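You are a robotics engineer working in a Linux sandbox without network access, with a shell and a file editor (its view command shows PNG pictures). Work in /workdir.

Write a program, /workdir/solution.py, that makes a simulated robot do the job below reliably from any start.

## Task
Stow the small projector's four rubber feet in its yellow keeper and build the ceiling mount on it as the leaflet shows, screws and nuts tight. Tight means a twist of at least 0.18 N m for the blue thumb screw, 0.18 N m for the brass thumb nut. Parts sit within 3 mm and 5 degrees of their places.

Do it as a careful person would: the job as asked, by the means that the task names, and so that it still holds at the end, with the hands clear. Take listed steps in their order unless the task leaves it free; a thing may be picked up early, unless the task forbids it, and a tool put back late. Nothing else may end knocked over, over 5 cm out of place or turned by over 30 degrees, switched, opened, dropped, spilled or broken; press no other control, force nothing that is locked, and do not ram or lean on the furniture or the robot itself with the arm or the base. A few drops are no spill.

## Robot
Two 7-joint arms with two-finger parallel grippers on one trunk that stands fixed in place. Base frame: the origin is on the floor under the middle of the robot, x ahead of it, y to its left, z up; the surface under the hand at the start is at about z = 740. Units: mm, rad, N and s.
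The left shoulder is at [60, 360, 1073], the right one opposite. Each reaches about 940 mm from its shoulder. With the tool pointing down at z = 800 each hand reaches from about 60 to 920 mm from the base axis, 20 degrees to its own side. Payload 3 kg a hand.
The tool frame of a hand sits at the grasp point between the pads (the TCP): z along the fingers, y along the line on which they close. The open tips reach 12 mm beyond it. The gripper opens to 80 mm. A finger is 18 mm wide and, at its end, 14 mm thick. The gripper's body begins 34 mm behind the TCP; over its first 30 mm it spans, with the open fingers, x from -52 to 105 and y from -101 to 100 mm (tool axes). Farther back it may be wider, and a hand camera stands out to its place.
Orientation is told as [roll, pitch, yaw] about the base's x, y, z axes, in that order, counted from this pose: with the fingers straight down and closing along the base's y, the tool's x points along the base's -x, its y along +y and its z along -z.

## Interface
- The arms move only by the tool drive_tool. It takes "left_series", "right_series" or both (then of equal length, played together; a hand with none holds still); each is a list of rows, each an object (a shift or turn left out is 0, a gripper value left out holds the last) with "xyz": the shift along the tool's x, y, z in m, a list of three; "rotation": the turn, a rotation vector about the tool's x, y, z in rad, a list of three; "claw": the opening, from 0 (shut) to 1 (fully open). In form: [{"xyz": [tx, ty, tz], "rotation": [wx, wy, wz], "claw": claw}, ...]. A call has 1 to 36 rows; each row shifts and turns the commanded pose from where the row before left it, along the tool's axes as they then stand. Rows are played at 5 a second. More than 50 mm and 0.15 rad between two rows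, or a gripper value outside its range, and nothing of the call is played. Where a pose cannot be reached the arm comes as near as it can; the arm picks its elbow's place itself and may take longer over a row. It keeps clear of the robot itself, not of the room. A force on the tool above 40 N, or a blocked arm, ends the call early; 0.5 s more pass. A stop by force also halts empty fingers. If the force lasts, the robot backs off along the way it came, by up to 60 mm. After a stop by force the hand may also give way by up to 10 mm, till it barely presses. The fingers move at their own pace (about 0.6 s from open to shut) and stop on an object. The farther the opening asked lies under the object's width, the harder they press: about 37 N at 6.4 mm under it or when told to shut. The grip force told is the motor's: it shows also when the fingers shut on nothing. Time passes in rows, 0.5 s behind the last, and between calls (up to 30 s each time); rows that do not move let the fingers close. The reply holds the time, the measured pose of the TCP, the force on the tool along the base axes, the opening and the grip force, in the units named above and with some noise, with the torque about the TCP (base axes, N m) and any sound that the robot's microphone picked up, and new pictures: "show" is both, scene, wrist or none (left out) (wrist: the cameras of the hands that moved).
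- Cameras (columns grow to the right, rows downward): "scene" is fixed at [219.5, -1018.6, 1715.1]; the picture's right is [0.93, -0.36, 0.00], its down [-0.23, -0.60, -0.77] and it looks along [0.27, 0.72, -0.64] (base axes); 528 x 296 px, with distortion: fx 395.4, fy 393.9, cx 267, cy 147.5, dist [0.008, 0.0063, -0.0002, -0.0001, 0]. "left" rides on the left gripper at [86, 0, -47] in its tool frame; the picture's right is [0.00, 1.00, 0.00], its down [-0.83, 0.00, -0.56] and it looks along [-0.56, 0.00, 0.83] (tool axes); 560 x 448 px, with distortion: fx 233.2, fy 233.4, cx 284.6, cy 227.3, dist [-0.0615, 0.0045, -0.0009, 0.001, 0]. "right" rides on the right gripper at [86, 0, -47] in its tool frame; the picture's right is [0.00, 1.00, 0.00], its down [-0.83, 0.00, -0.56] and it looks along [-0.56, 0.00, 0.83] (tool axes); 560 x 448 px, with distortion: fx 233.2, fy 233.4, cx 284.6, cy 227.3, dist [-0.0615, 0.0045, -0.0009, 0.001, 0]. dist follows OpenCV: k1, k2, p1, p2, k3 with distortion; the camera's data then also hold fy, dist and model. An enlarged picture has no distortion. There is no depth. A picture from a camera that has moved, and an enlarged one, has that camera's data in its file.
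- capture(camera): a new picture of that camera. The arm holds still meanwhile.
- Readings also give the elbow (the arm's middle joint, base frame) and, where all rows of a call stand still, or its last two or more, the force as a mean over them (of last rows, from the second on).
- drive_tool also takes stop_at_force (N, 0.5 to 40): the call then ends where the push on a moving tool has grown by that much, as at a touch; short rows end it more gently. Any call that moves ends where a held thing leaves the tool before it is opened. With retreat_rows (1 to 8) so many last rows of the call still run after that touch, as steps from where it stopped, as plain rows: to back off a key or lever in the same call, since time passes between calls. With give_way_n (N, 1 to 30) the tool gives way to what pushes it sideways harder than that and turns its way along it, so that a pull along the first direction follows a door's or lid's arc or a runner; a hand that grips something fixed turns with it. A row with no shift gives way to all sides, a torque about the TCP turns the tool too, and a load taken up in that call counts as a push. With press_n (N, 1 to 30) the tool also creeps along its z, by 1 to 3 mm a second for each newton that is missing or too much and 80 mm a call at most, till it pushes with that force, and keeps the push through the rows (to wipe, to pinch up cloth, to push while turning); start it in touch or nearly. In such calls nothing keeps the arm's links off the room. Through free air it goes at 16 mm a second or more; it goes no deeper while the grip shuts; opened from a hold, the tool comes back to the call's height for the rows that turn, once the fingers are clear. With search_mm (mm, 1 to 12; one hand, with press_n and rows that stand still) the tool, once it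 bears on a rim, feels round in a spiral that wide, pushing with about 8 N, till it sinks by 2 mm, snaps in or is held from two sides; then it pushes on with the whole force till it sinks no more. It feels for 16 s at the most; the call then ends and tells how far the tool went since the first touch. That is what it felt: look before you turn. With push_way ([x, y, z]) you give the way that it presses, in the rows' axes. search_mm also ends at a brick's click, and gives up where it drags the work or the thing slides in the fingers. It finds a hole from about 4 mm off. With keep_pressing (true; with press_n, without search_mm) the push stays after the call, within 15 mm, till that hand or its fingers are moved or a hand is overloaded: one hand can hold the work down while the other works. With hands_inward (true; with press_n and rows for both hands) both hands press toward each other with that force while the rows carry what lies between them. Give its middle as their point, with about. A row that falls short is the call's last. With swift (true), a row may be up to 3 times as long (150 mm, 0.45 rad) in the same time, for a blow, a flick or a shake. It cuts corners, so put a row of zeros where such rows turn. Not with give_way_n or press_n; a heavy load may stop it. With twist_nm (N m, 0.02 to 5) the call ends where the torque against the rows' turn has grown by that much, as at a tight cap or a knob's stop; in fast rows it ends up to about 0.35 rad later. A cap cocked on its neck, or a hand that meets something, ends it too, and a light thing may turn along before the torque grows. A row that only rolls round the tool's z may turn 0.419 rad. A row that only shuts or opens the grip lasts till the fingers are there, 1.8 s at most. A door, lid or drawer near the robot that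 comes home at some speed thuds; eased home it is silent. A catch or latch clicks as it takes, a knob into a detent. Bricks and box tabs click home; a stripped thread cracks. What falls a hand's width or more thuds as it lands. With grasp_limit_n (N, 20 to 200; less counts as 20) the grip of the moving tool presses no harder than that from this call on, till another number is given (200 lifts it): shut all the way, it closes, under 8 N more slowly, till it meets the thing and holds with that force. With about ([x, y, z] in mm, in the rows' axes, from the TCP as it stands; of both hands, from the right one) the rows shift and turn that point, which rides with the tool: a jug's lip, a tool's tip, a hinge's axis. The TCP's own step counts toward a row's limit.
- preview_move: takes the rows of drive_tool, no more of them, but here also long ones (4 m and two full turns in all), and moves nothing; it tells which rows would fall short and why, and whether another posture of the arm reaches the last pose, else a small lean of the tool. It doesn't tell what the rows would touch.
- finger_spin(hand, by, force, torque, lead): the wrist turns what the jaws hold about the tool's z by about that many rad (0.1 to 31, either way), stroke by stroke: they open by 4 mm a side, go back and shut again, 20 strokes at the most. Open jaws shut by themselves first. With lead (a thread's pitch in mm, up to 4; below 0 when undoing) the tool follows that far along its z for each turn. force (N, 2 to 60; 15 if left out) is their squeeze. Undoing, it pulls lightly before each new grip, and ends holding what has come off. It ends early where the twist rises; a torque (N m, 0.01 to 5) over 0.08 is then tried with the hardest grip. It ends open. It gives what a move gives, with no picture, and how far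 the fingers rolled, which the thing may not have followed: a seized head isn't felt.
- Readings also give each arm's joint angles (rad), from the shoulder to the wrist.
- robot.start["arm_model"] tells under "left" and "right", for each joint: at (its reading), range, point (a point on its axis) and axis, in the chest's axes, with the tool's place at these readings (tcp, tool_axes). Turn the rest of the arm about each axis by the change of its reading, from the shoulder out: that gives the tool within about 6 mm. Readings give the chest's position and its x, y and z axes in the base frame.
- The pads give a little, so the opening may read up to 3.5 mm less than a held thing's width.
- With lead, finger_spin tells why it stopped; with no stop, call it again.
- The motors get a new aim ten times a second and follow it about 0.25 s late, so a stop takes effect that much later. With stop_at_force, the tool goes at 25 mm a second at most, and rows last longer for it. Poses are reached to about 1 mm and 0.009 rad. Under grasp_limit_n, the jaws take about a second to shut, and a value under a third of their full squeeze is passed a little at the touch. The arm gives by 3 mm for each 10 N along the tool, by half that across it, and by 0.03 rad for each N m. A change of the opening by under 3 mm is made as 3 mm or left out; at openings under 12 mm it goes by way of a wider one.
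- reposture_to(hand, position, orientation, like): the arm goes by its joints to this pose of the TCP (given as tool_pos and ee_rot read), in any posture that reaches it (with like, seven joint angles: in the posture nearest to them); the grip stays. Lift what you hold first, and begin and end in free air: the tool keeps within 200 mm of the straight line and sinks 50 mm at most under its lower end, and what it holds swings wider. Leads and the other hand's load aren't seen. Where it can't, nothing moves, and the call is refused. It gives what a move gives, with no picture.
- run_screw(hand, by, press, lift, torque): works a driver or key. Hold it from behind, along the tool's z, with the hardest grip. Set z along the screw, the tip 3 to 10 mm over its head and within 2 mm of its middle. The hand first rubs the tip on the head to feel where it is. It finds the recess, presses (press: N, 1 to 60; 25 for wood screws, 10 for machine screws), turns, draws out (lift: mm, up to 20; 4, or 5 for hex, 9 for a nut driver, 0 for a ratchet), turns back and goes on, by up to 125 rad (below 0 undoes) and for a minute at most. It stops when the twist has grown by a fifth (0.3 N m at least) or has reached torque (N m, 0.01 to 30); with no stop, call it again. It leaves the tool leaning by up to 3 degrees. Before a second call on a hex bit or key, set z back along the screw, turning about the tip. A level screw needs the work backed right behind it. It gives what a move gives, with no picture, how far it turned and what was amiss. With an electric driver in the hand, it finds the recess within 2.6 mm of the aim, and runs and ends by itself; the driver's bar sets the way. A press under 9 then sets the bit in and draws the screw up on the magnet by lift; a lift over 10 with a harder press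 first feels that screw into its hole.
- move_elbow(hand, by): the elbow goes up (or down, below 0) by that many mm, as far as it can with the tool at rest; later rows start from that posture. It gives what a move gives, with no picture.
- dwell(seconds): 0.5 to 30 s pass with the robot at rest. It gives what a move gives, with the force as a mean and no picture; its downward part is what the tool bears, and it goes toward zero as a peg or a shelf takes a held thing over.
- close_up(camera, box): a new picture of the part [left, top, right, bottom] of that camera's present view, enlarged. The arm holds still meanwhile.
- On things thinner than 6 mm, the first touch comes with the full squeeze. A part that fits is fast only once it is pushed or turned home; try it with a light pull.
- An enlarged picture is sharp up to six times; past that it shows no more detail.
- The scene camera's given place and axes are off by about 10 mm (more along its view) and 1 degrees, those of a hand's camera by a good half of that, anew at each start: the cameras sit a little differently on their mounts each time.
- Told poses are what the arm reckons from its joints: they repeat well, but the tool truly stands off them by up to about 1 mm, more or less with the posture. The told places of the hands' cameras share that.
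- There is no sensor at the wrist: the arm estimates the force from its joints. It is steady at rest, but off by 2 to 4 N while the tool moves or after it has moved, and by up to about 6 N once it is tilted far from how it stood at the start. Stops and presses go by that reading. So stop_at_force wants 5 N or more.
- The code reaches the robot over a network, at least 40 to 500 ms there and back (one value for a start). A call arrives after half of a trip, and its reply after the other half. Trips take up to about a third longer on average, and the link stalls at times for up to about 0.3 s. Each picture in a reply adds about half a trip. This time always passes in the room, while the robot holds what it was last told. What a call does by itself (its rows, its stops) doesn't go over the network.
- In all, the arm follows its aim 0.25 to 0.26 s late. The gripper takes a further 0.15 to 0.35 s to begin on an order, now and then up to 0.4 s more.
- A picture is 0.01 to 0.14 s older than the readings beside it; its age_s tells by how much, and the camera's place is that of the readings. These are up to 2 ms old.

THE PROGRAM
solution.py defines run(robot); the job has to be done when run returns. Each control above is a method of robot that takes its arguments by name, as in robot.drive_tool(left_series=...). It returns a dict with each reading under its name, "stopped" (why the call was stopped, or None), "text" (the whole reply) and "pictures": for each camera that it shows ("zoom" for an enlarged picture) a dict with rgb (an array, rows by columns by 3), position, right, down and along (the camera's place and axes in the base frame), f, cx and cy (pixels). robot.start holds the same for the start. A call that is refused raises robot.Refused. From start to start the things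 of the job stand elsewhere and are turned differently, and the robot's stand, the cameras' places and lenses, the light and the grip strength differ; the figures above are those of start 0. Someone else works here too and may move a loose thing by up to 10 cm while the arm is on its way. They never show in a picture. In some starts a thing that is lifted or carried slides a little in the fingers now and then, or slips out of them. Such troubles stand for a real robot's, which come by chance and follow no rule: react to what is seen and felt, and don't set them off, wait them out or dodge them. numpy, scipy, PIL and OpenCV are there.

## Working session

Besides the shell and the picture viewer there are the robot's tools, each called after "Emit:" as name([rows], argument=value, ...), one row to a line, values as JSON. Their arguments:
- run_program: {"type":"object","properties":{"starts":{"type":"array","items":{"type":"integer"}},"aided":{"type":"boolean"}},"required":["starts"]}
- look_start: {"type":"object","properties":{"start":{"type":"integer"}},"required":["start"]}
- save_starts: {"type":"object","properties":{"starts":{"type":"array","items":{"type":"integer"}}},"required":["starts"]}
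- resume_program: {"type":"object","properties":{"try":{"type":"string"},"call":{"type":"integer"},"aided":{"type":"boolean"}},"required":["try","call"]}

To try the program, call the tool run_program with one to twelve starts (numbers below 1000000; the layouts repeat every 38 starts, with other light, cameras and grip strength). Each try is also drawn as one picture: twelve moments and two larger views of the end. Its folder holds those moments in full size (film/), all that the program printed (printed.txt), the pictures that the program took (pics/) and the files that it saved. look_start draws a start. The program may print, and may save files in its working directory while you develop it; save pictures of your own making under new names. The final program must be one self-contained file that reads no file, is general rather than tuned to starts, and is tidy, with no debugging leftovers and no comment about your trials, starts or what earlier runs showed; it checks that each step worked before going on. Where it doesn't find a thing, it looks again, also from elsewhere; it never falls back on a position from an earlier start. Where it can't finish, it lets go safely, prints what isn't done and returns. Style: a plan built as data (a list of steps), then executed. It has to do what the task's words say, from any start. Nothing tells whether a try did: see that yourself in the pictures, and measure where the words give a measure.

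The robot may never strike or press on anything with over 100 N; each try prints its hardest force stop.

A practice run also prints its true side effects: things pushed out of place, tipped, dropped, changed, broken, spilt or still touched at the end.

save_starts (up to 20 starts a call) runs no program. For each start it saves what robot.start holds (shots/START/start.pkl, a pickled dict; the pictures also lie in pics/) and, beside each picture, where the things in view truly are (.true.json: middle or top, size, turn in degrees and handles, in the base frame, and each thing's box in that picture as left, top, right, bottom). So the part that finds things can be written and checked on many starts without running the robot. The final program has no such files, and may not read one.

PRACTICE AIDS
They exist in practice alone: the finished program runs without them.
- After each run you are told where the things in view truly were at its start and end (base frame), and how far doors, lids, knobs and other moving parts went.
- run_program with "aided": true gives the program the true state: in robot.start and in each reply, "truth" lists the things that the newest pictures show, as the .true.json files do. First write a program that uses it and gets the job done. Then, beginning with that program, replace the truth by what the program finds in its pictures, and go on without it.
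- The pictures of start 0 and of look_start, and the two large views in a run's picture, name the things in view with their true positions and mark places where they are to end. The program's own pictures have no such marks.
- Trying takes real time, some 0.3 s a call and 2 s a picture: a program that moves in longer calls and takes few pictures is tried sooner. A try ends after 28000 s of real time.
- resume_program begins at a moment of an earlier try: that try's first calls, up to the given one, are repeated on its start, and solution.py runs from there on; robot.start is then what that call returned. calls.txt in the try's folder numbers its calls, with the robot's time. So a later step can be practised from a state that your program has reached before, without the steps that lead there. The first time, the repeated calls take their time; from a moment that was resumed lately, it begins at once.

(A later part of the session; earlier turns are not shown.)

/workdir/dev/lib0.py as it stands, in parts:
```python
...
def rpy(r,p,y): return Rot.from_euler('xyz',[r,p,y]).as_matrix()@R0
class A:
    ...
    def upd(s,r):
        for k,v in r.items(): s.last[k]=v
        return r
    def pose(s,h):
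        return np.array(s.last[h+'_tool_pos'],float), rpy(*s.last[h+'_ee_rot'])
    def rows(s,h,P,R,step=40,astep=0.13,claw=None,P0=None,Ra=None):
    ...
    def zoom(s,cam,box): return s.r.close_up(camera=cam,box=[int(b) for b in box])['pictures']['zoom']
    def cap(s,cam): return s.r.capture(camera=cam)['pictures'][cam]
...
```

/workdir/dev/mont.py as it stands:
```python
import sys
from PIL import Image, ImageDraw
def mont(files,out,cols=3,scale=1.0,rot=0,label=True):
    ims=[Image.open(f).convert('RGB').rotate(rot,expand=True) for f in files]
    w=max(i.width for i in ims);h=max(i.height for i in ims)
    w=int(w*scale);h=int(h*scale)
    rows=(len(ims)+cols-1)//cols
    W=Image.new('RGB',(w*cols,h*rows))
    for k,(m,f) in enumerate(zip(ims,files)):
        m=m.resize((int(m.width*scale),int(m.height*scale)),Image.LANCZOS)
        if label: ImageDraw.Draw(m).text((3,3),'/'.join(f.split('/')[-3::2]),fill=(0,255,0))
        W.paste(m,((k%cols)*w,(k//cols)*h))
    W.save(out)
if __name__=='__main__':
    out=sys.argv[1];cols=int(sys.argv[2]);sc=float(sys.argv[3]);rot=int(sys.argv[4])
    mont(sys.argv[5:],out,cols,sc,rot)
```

View /workdir/m1.png

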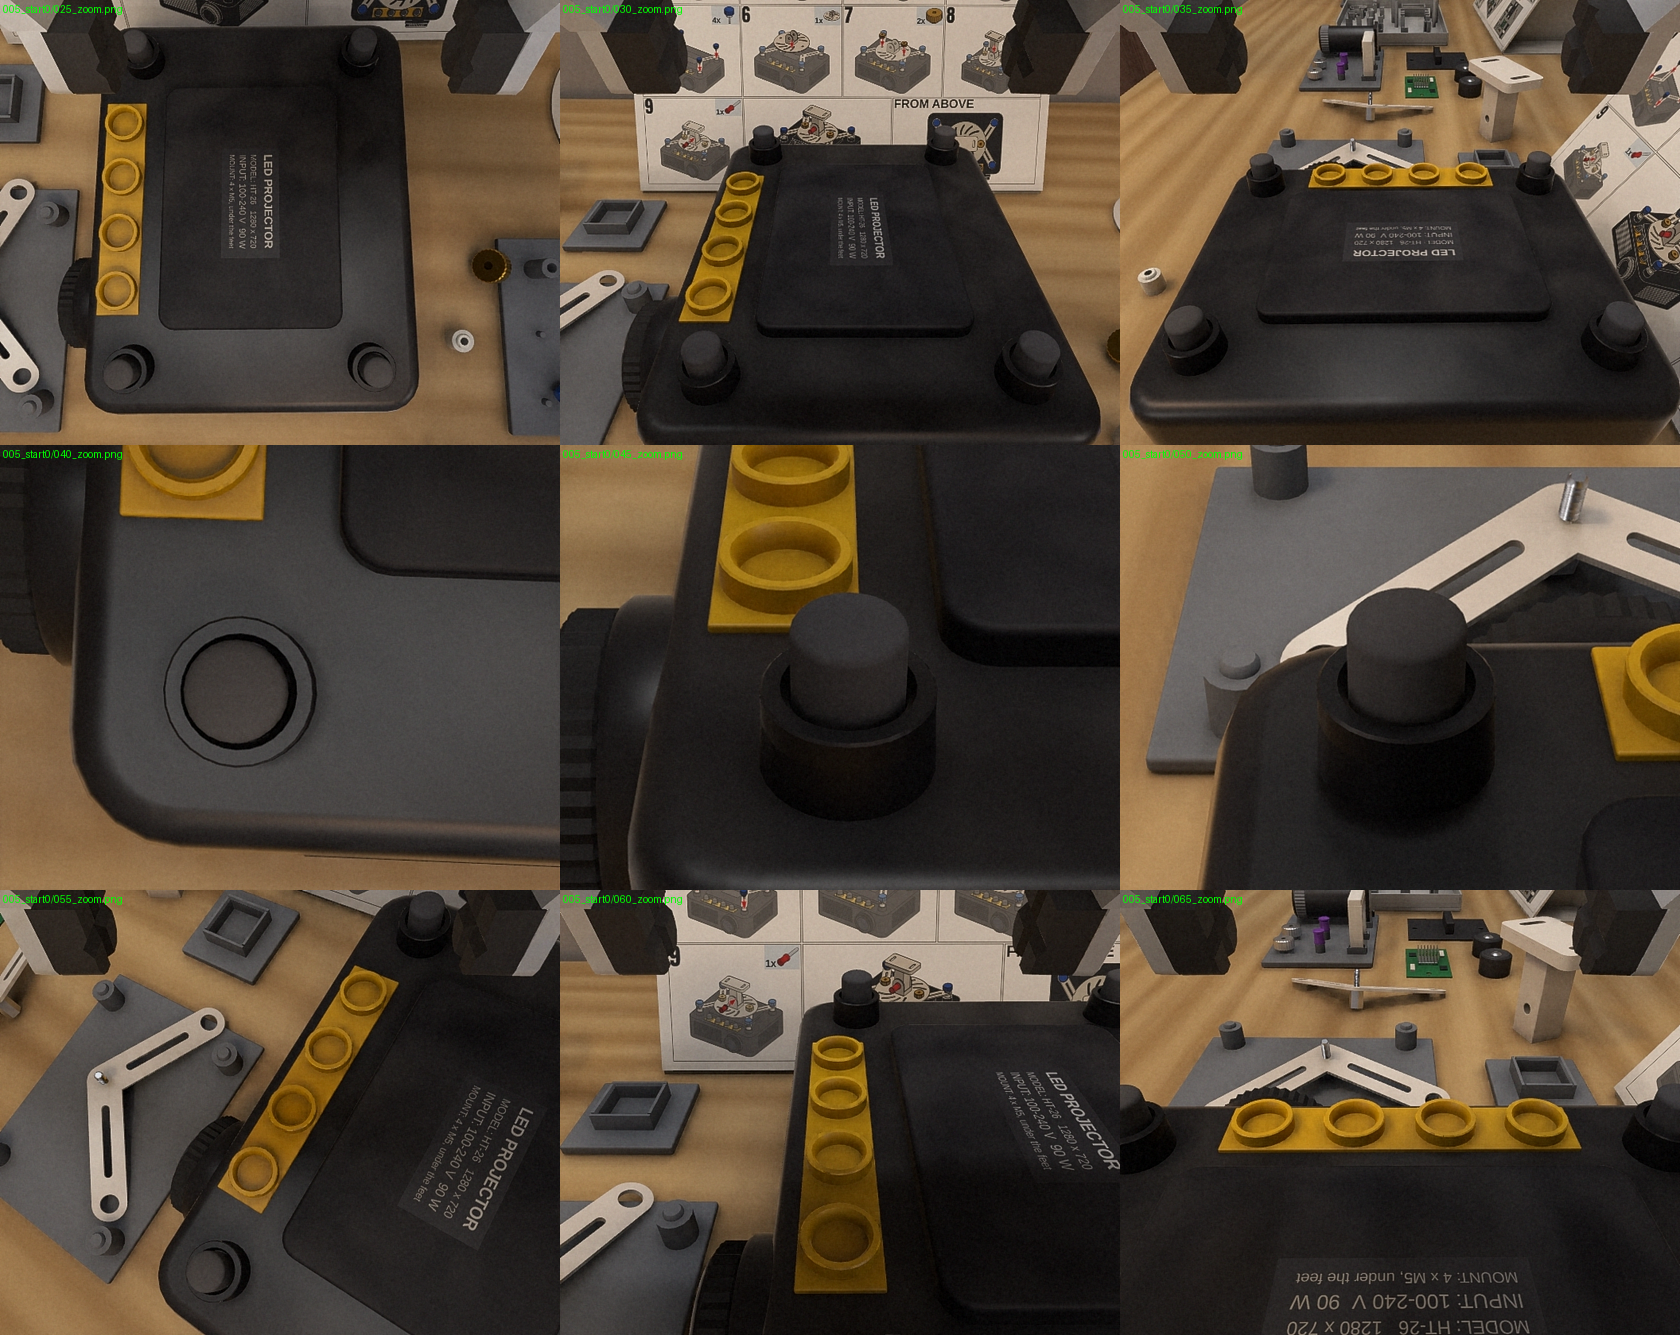

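View /workdir/m2.png

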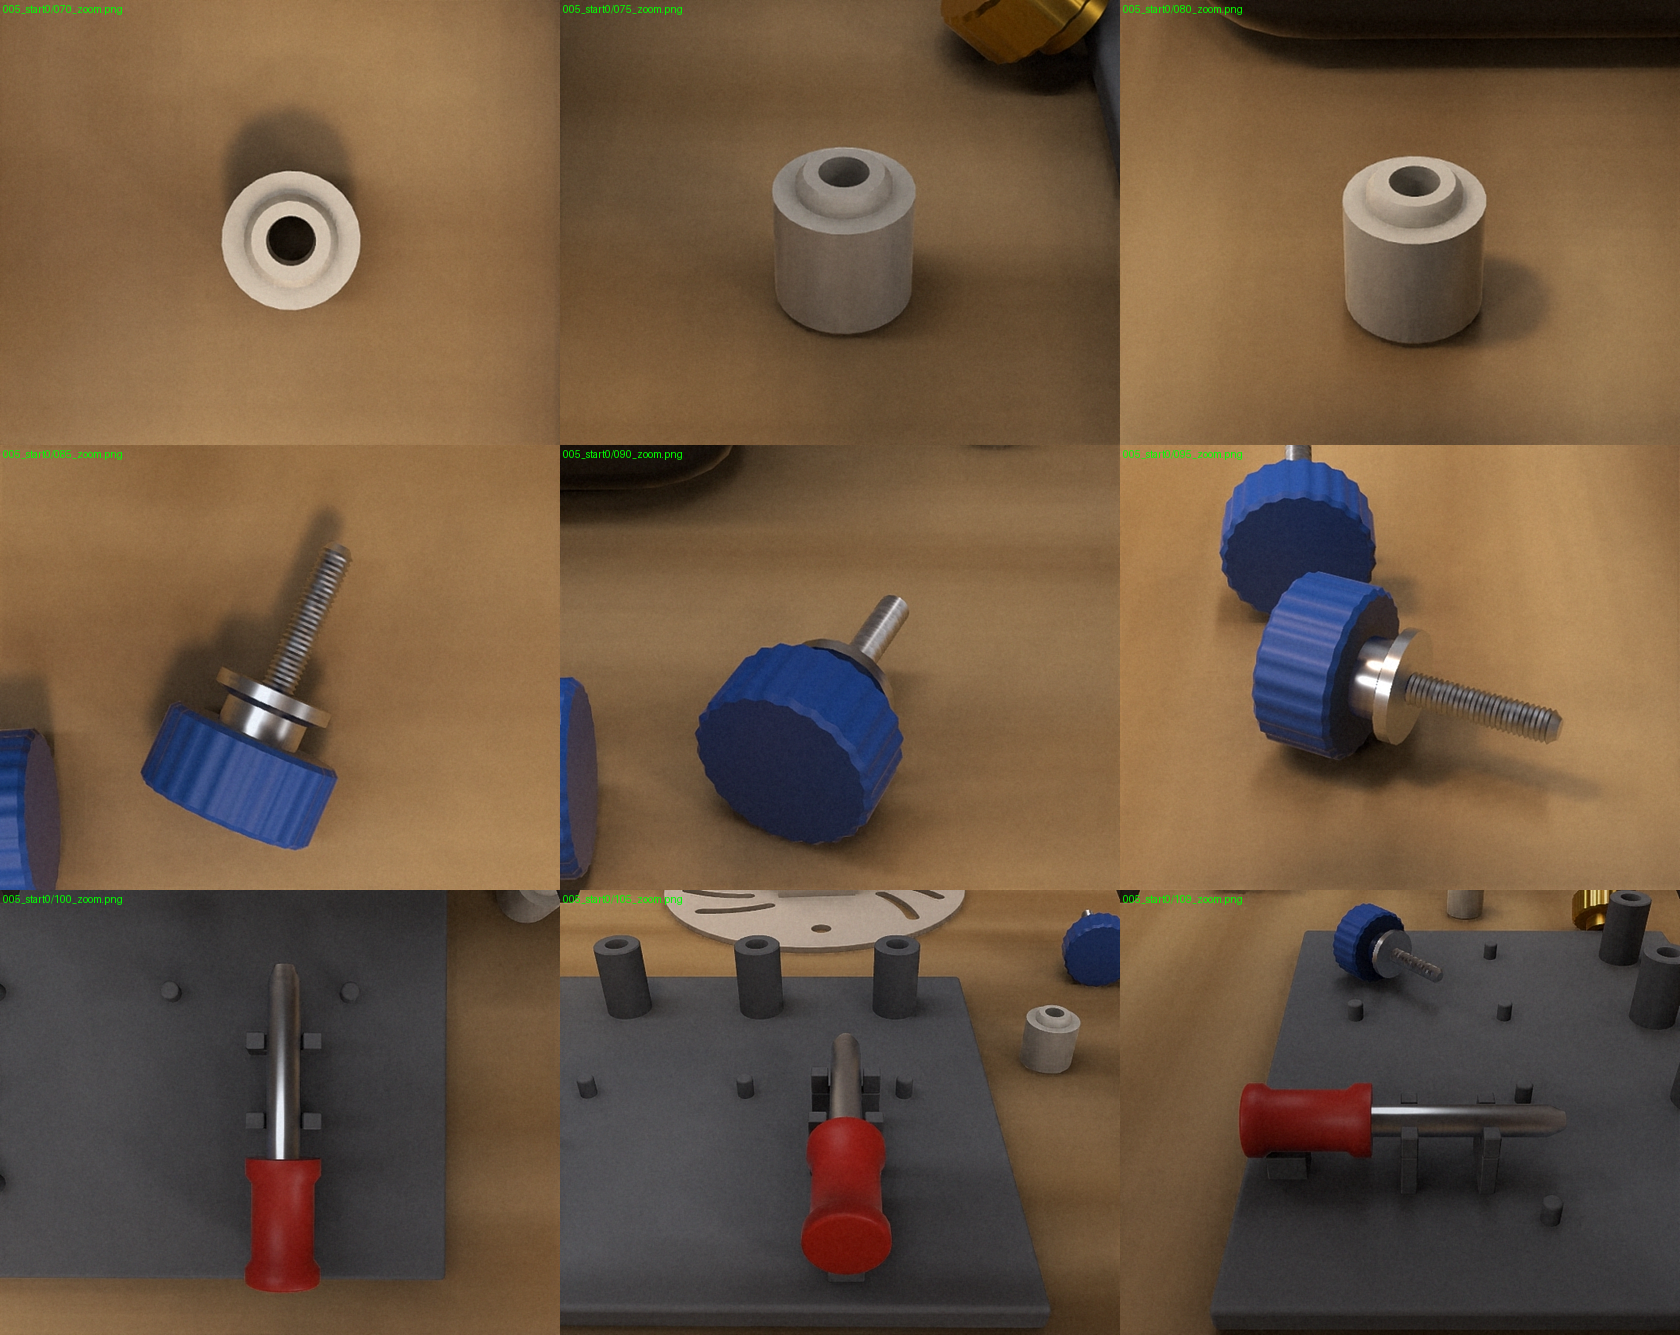

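View /workdir/m3.png

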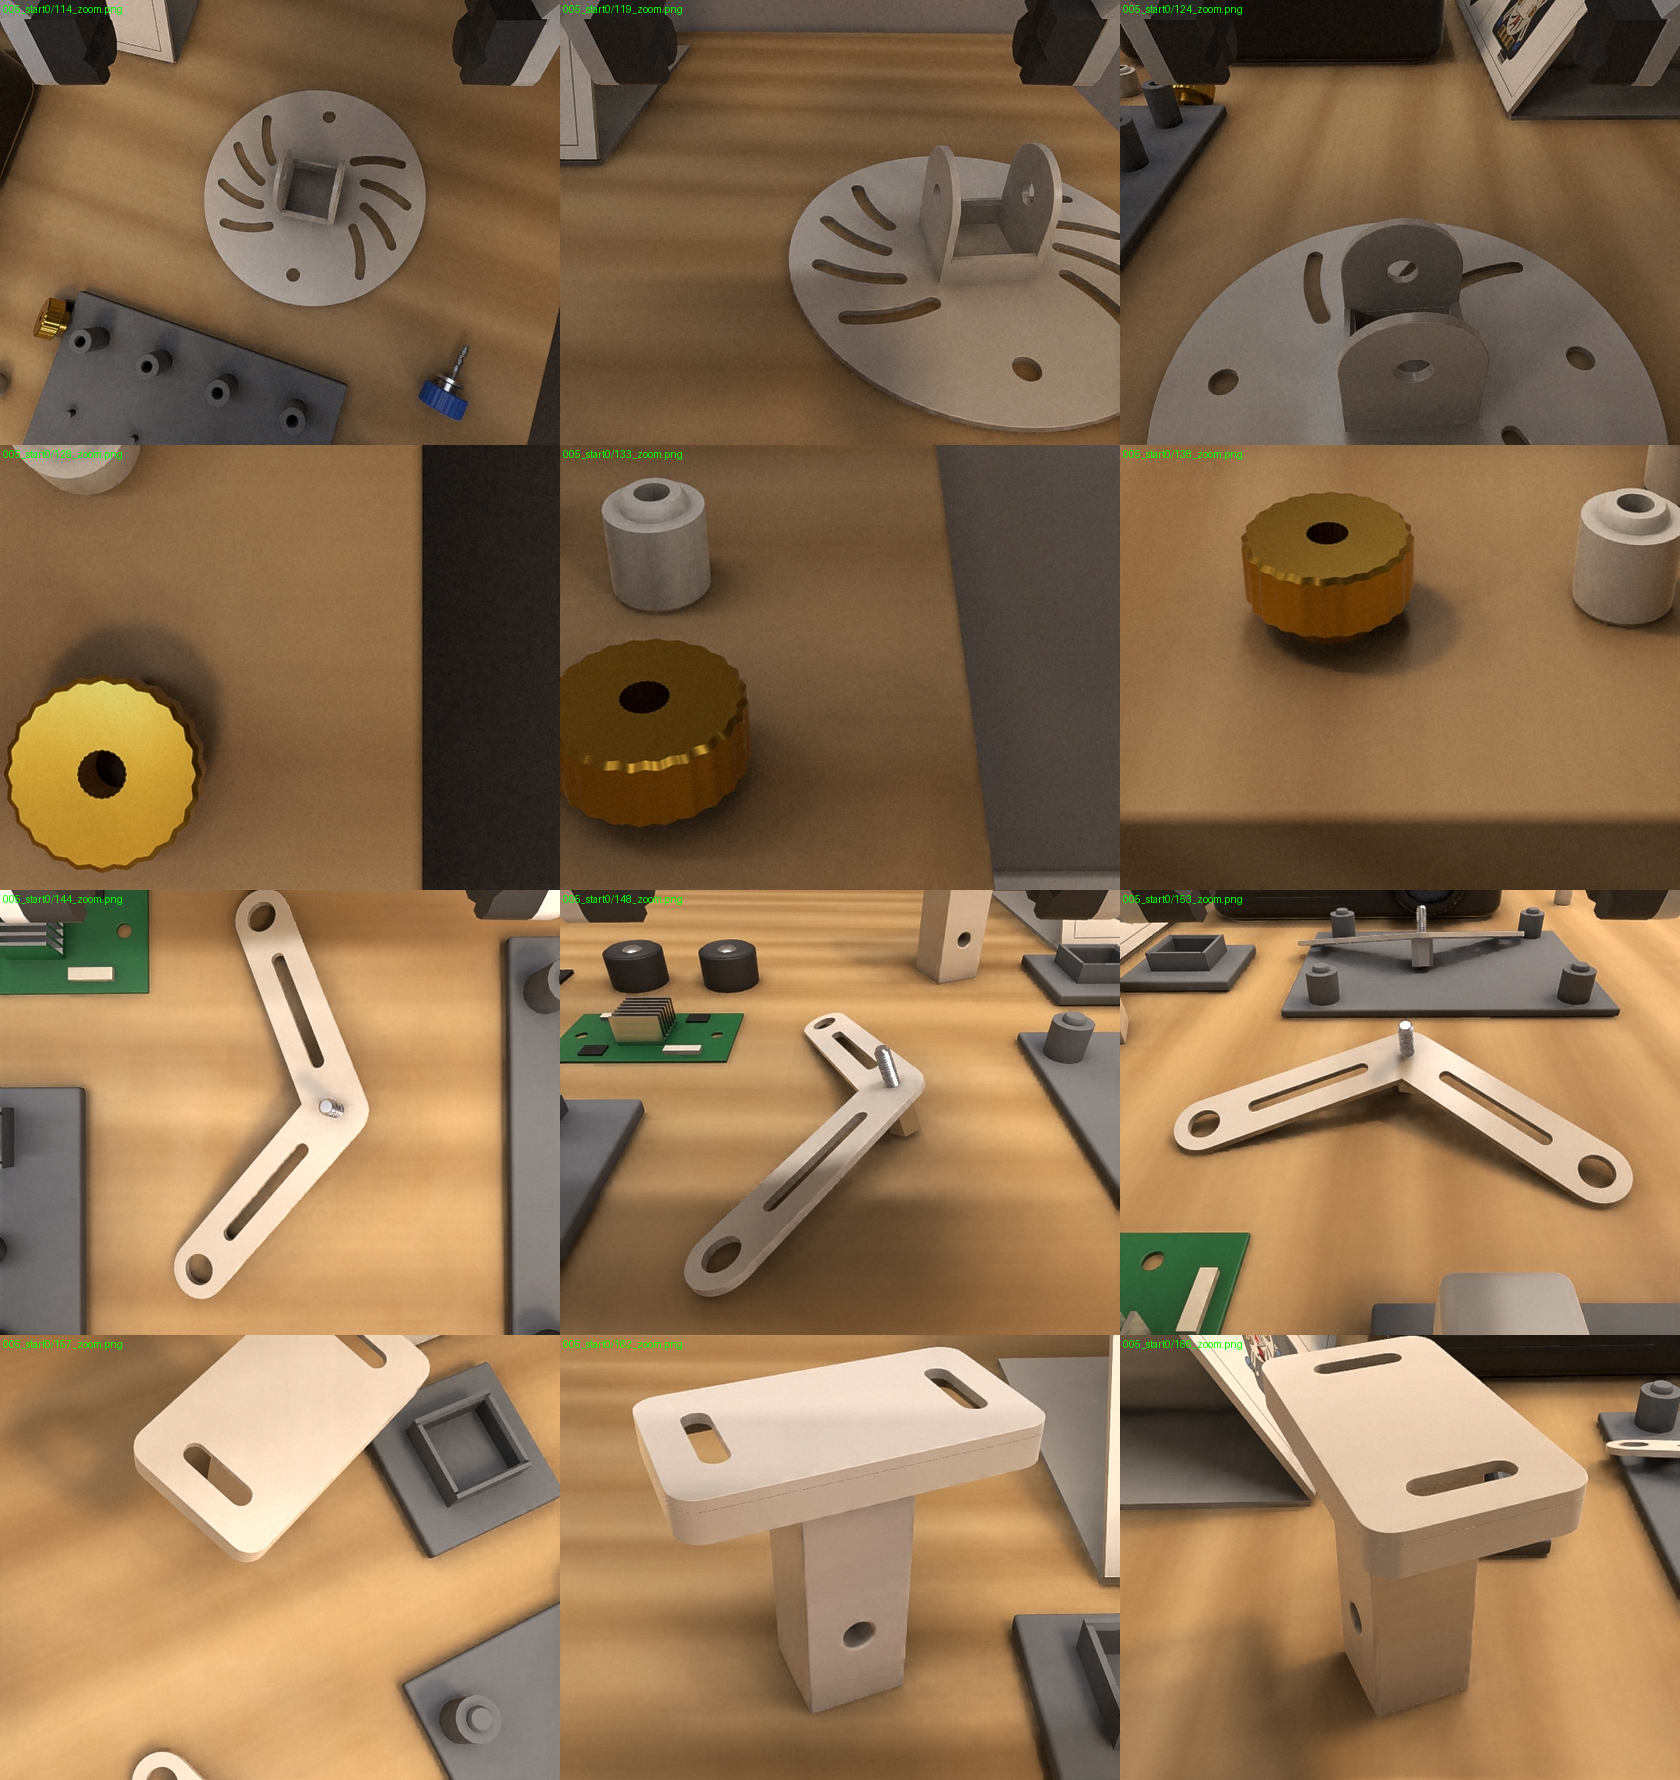

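```bash
cd /workdir
cat dev/lib0.py > solution.py; cat >> solution.py <<'E'
def run(robot):
    import os,time
    t0=time.time()
    a=A(robot); D=[]
    for tag,PR,PL in [('A',[470,-230,1090],[470,260,1090]),('B',[745,-200,1040],[745,230,1040])]:
        rr=a.rows('right',PR,rpy(0,0,0)); rl=a.rows('left',PL,rpy(0,0,0)); n=max(len(rr),len(rl))
        a.upd(robot.drive_tool(right_series=rr+[{}]*(n-len(rr)),left_series=rl+[{}]*(n-len(rl))))
        for h in('right','left'):
            D.append((tag,h,a.pose(h),a.cap(h)))
            for box in ([20,0,300,224],[270,0,550,224],[40,100,300,308],[270,100,530,308]):
                D.append((tag,h,a.pose(h),a.zoom(h,box)))
    pickle.dump(D,open('survey.pkl','wb'))
    print(os.uname().nodename,os.getcwd(),os.cpu_count(),round(t0%10000),round(time.time()-t0))
E
hostname
```

```text
bash: hostname: command not found
```

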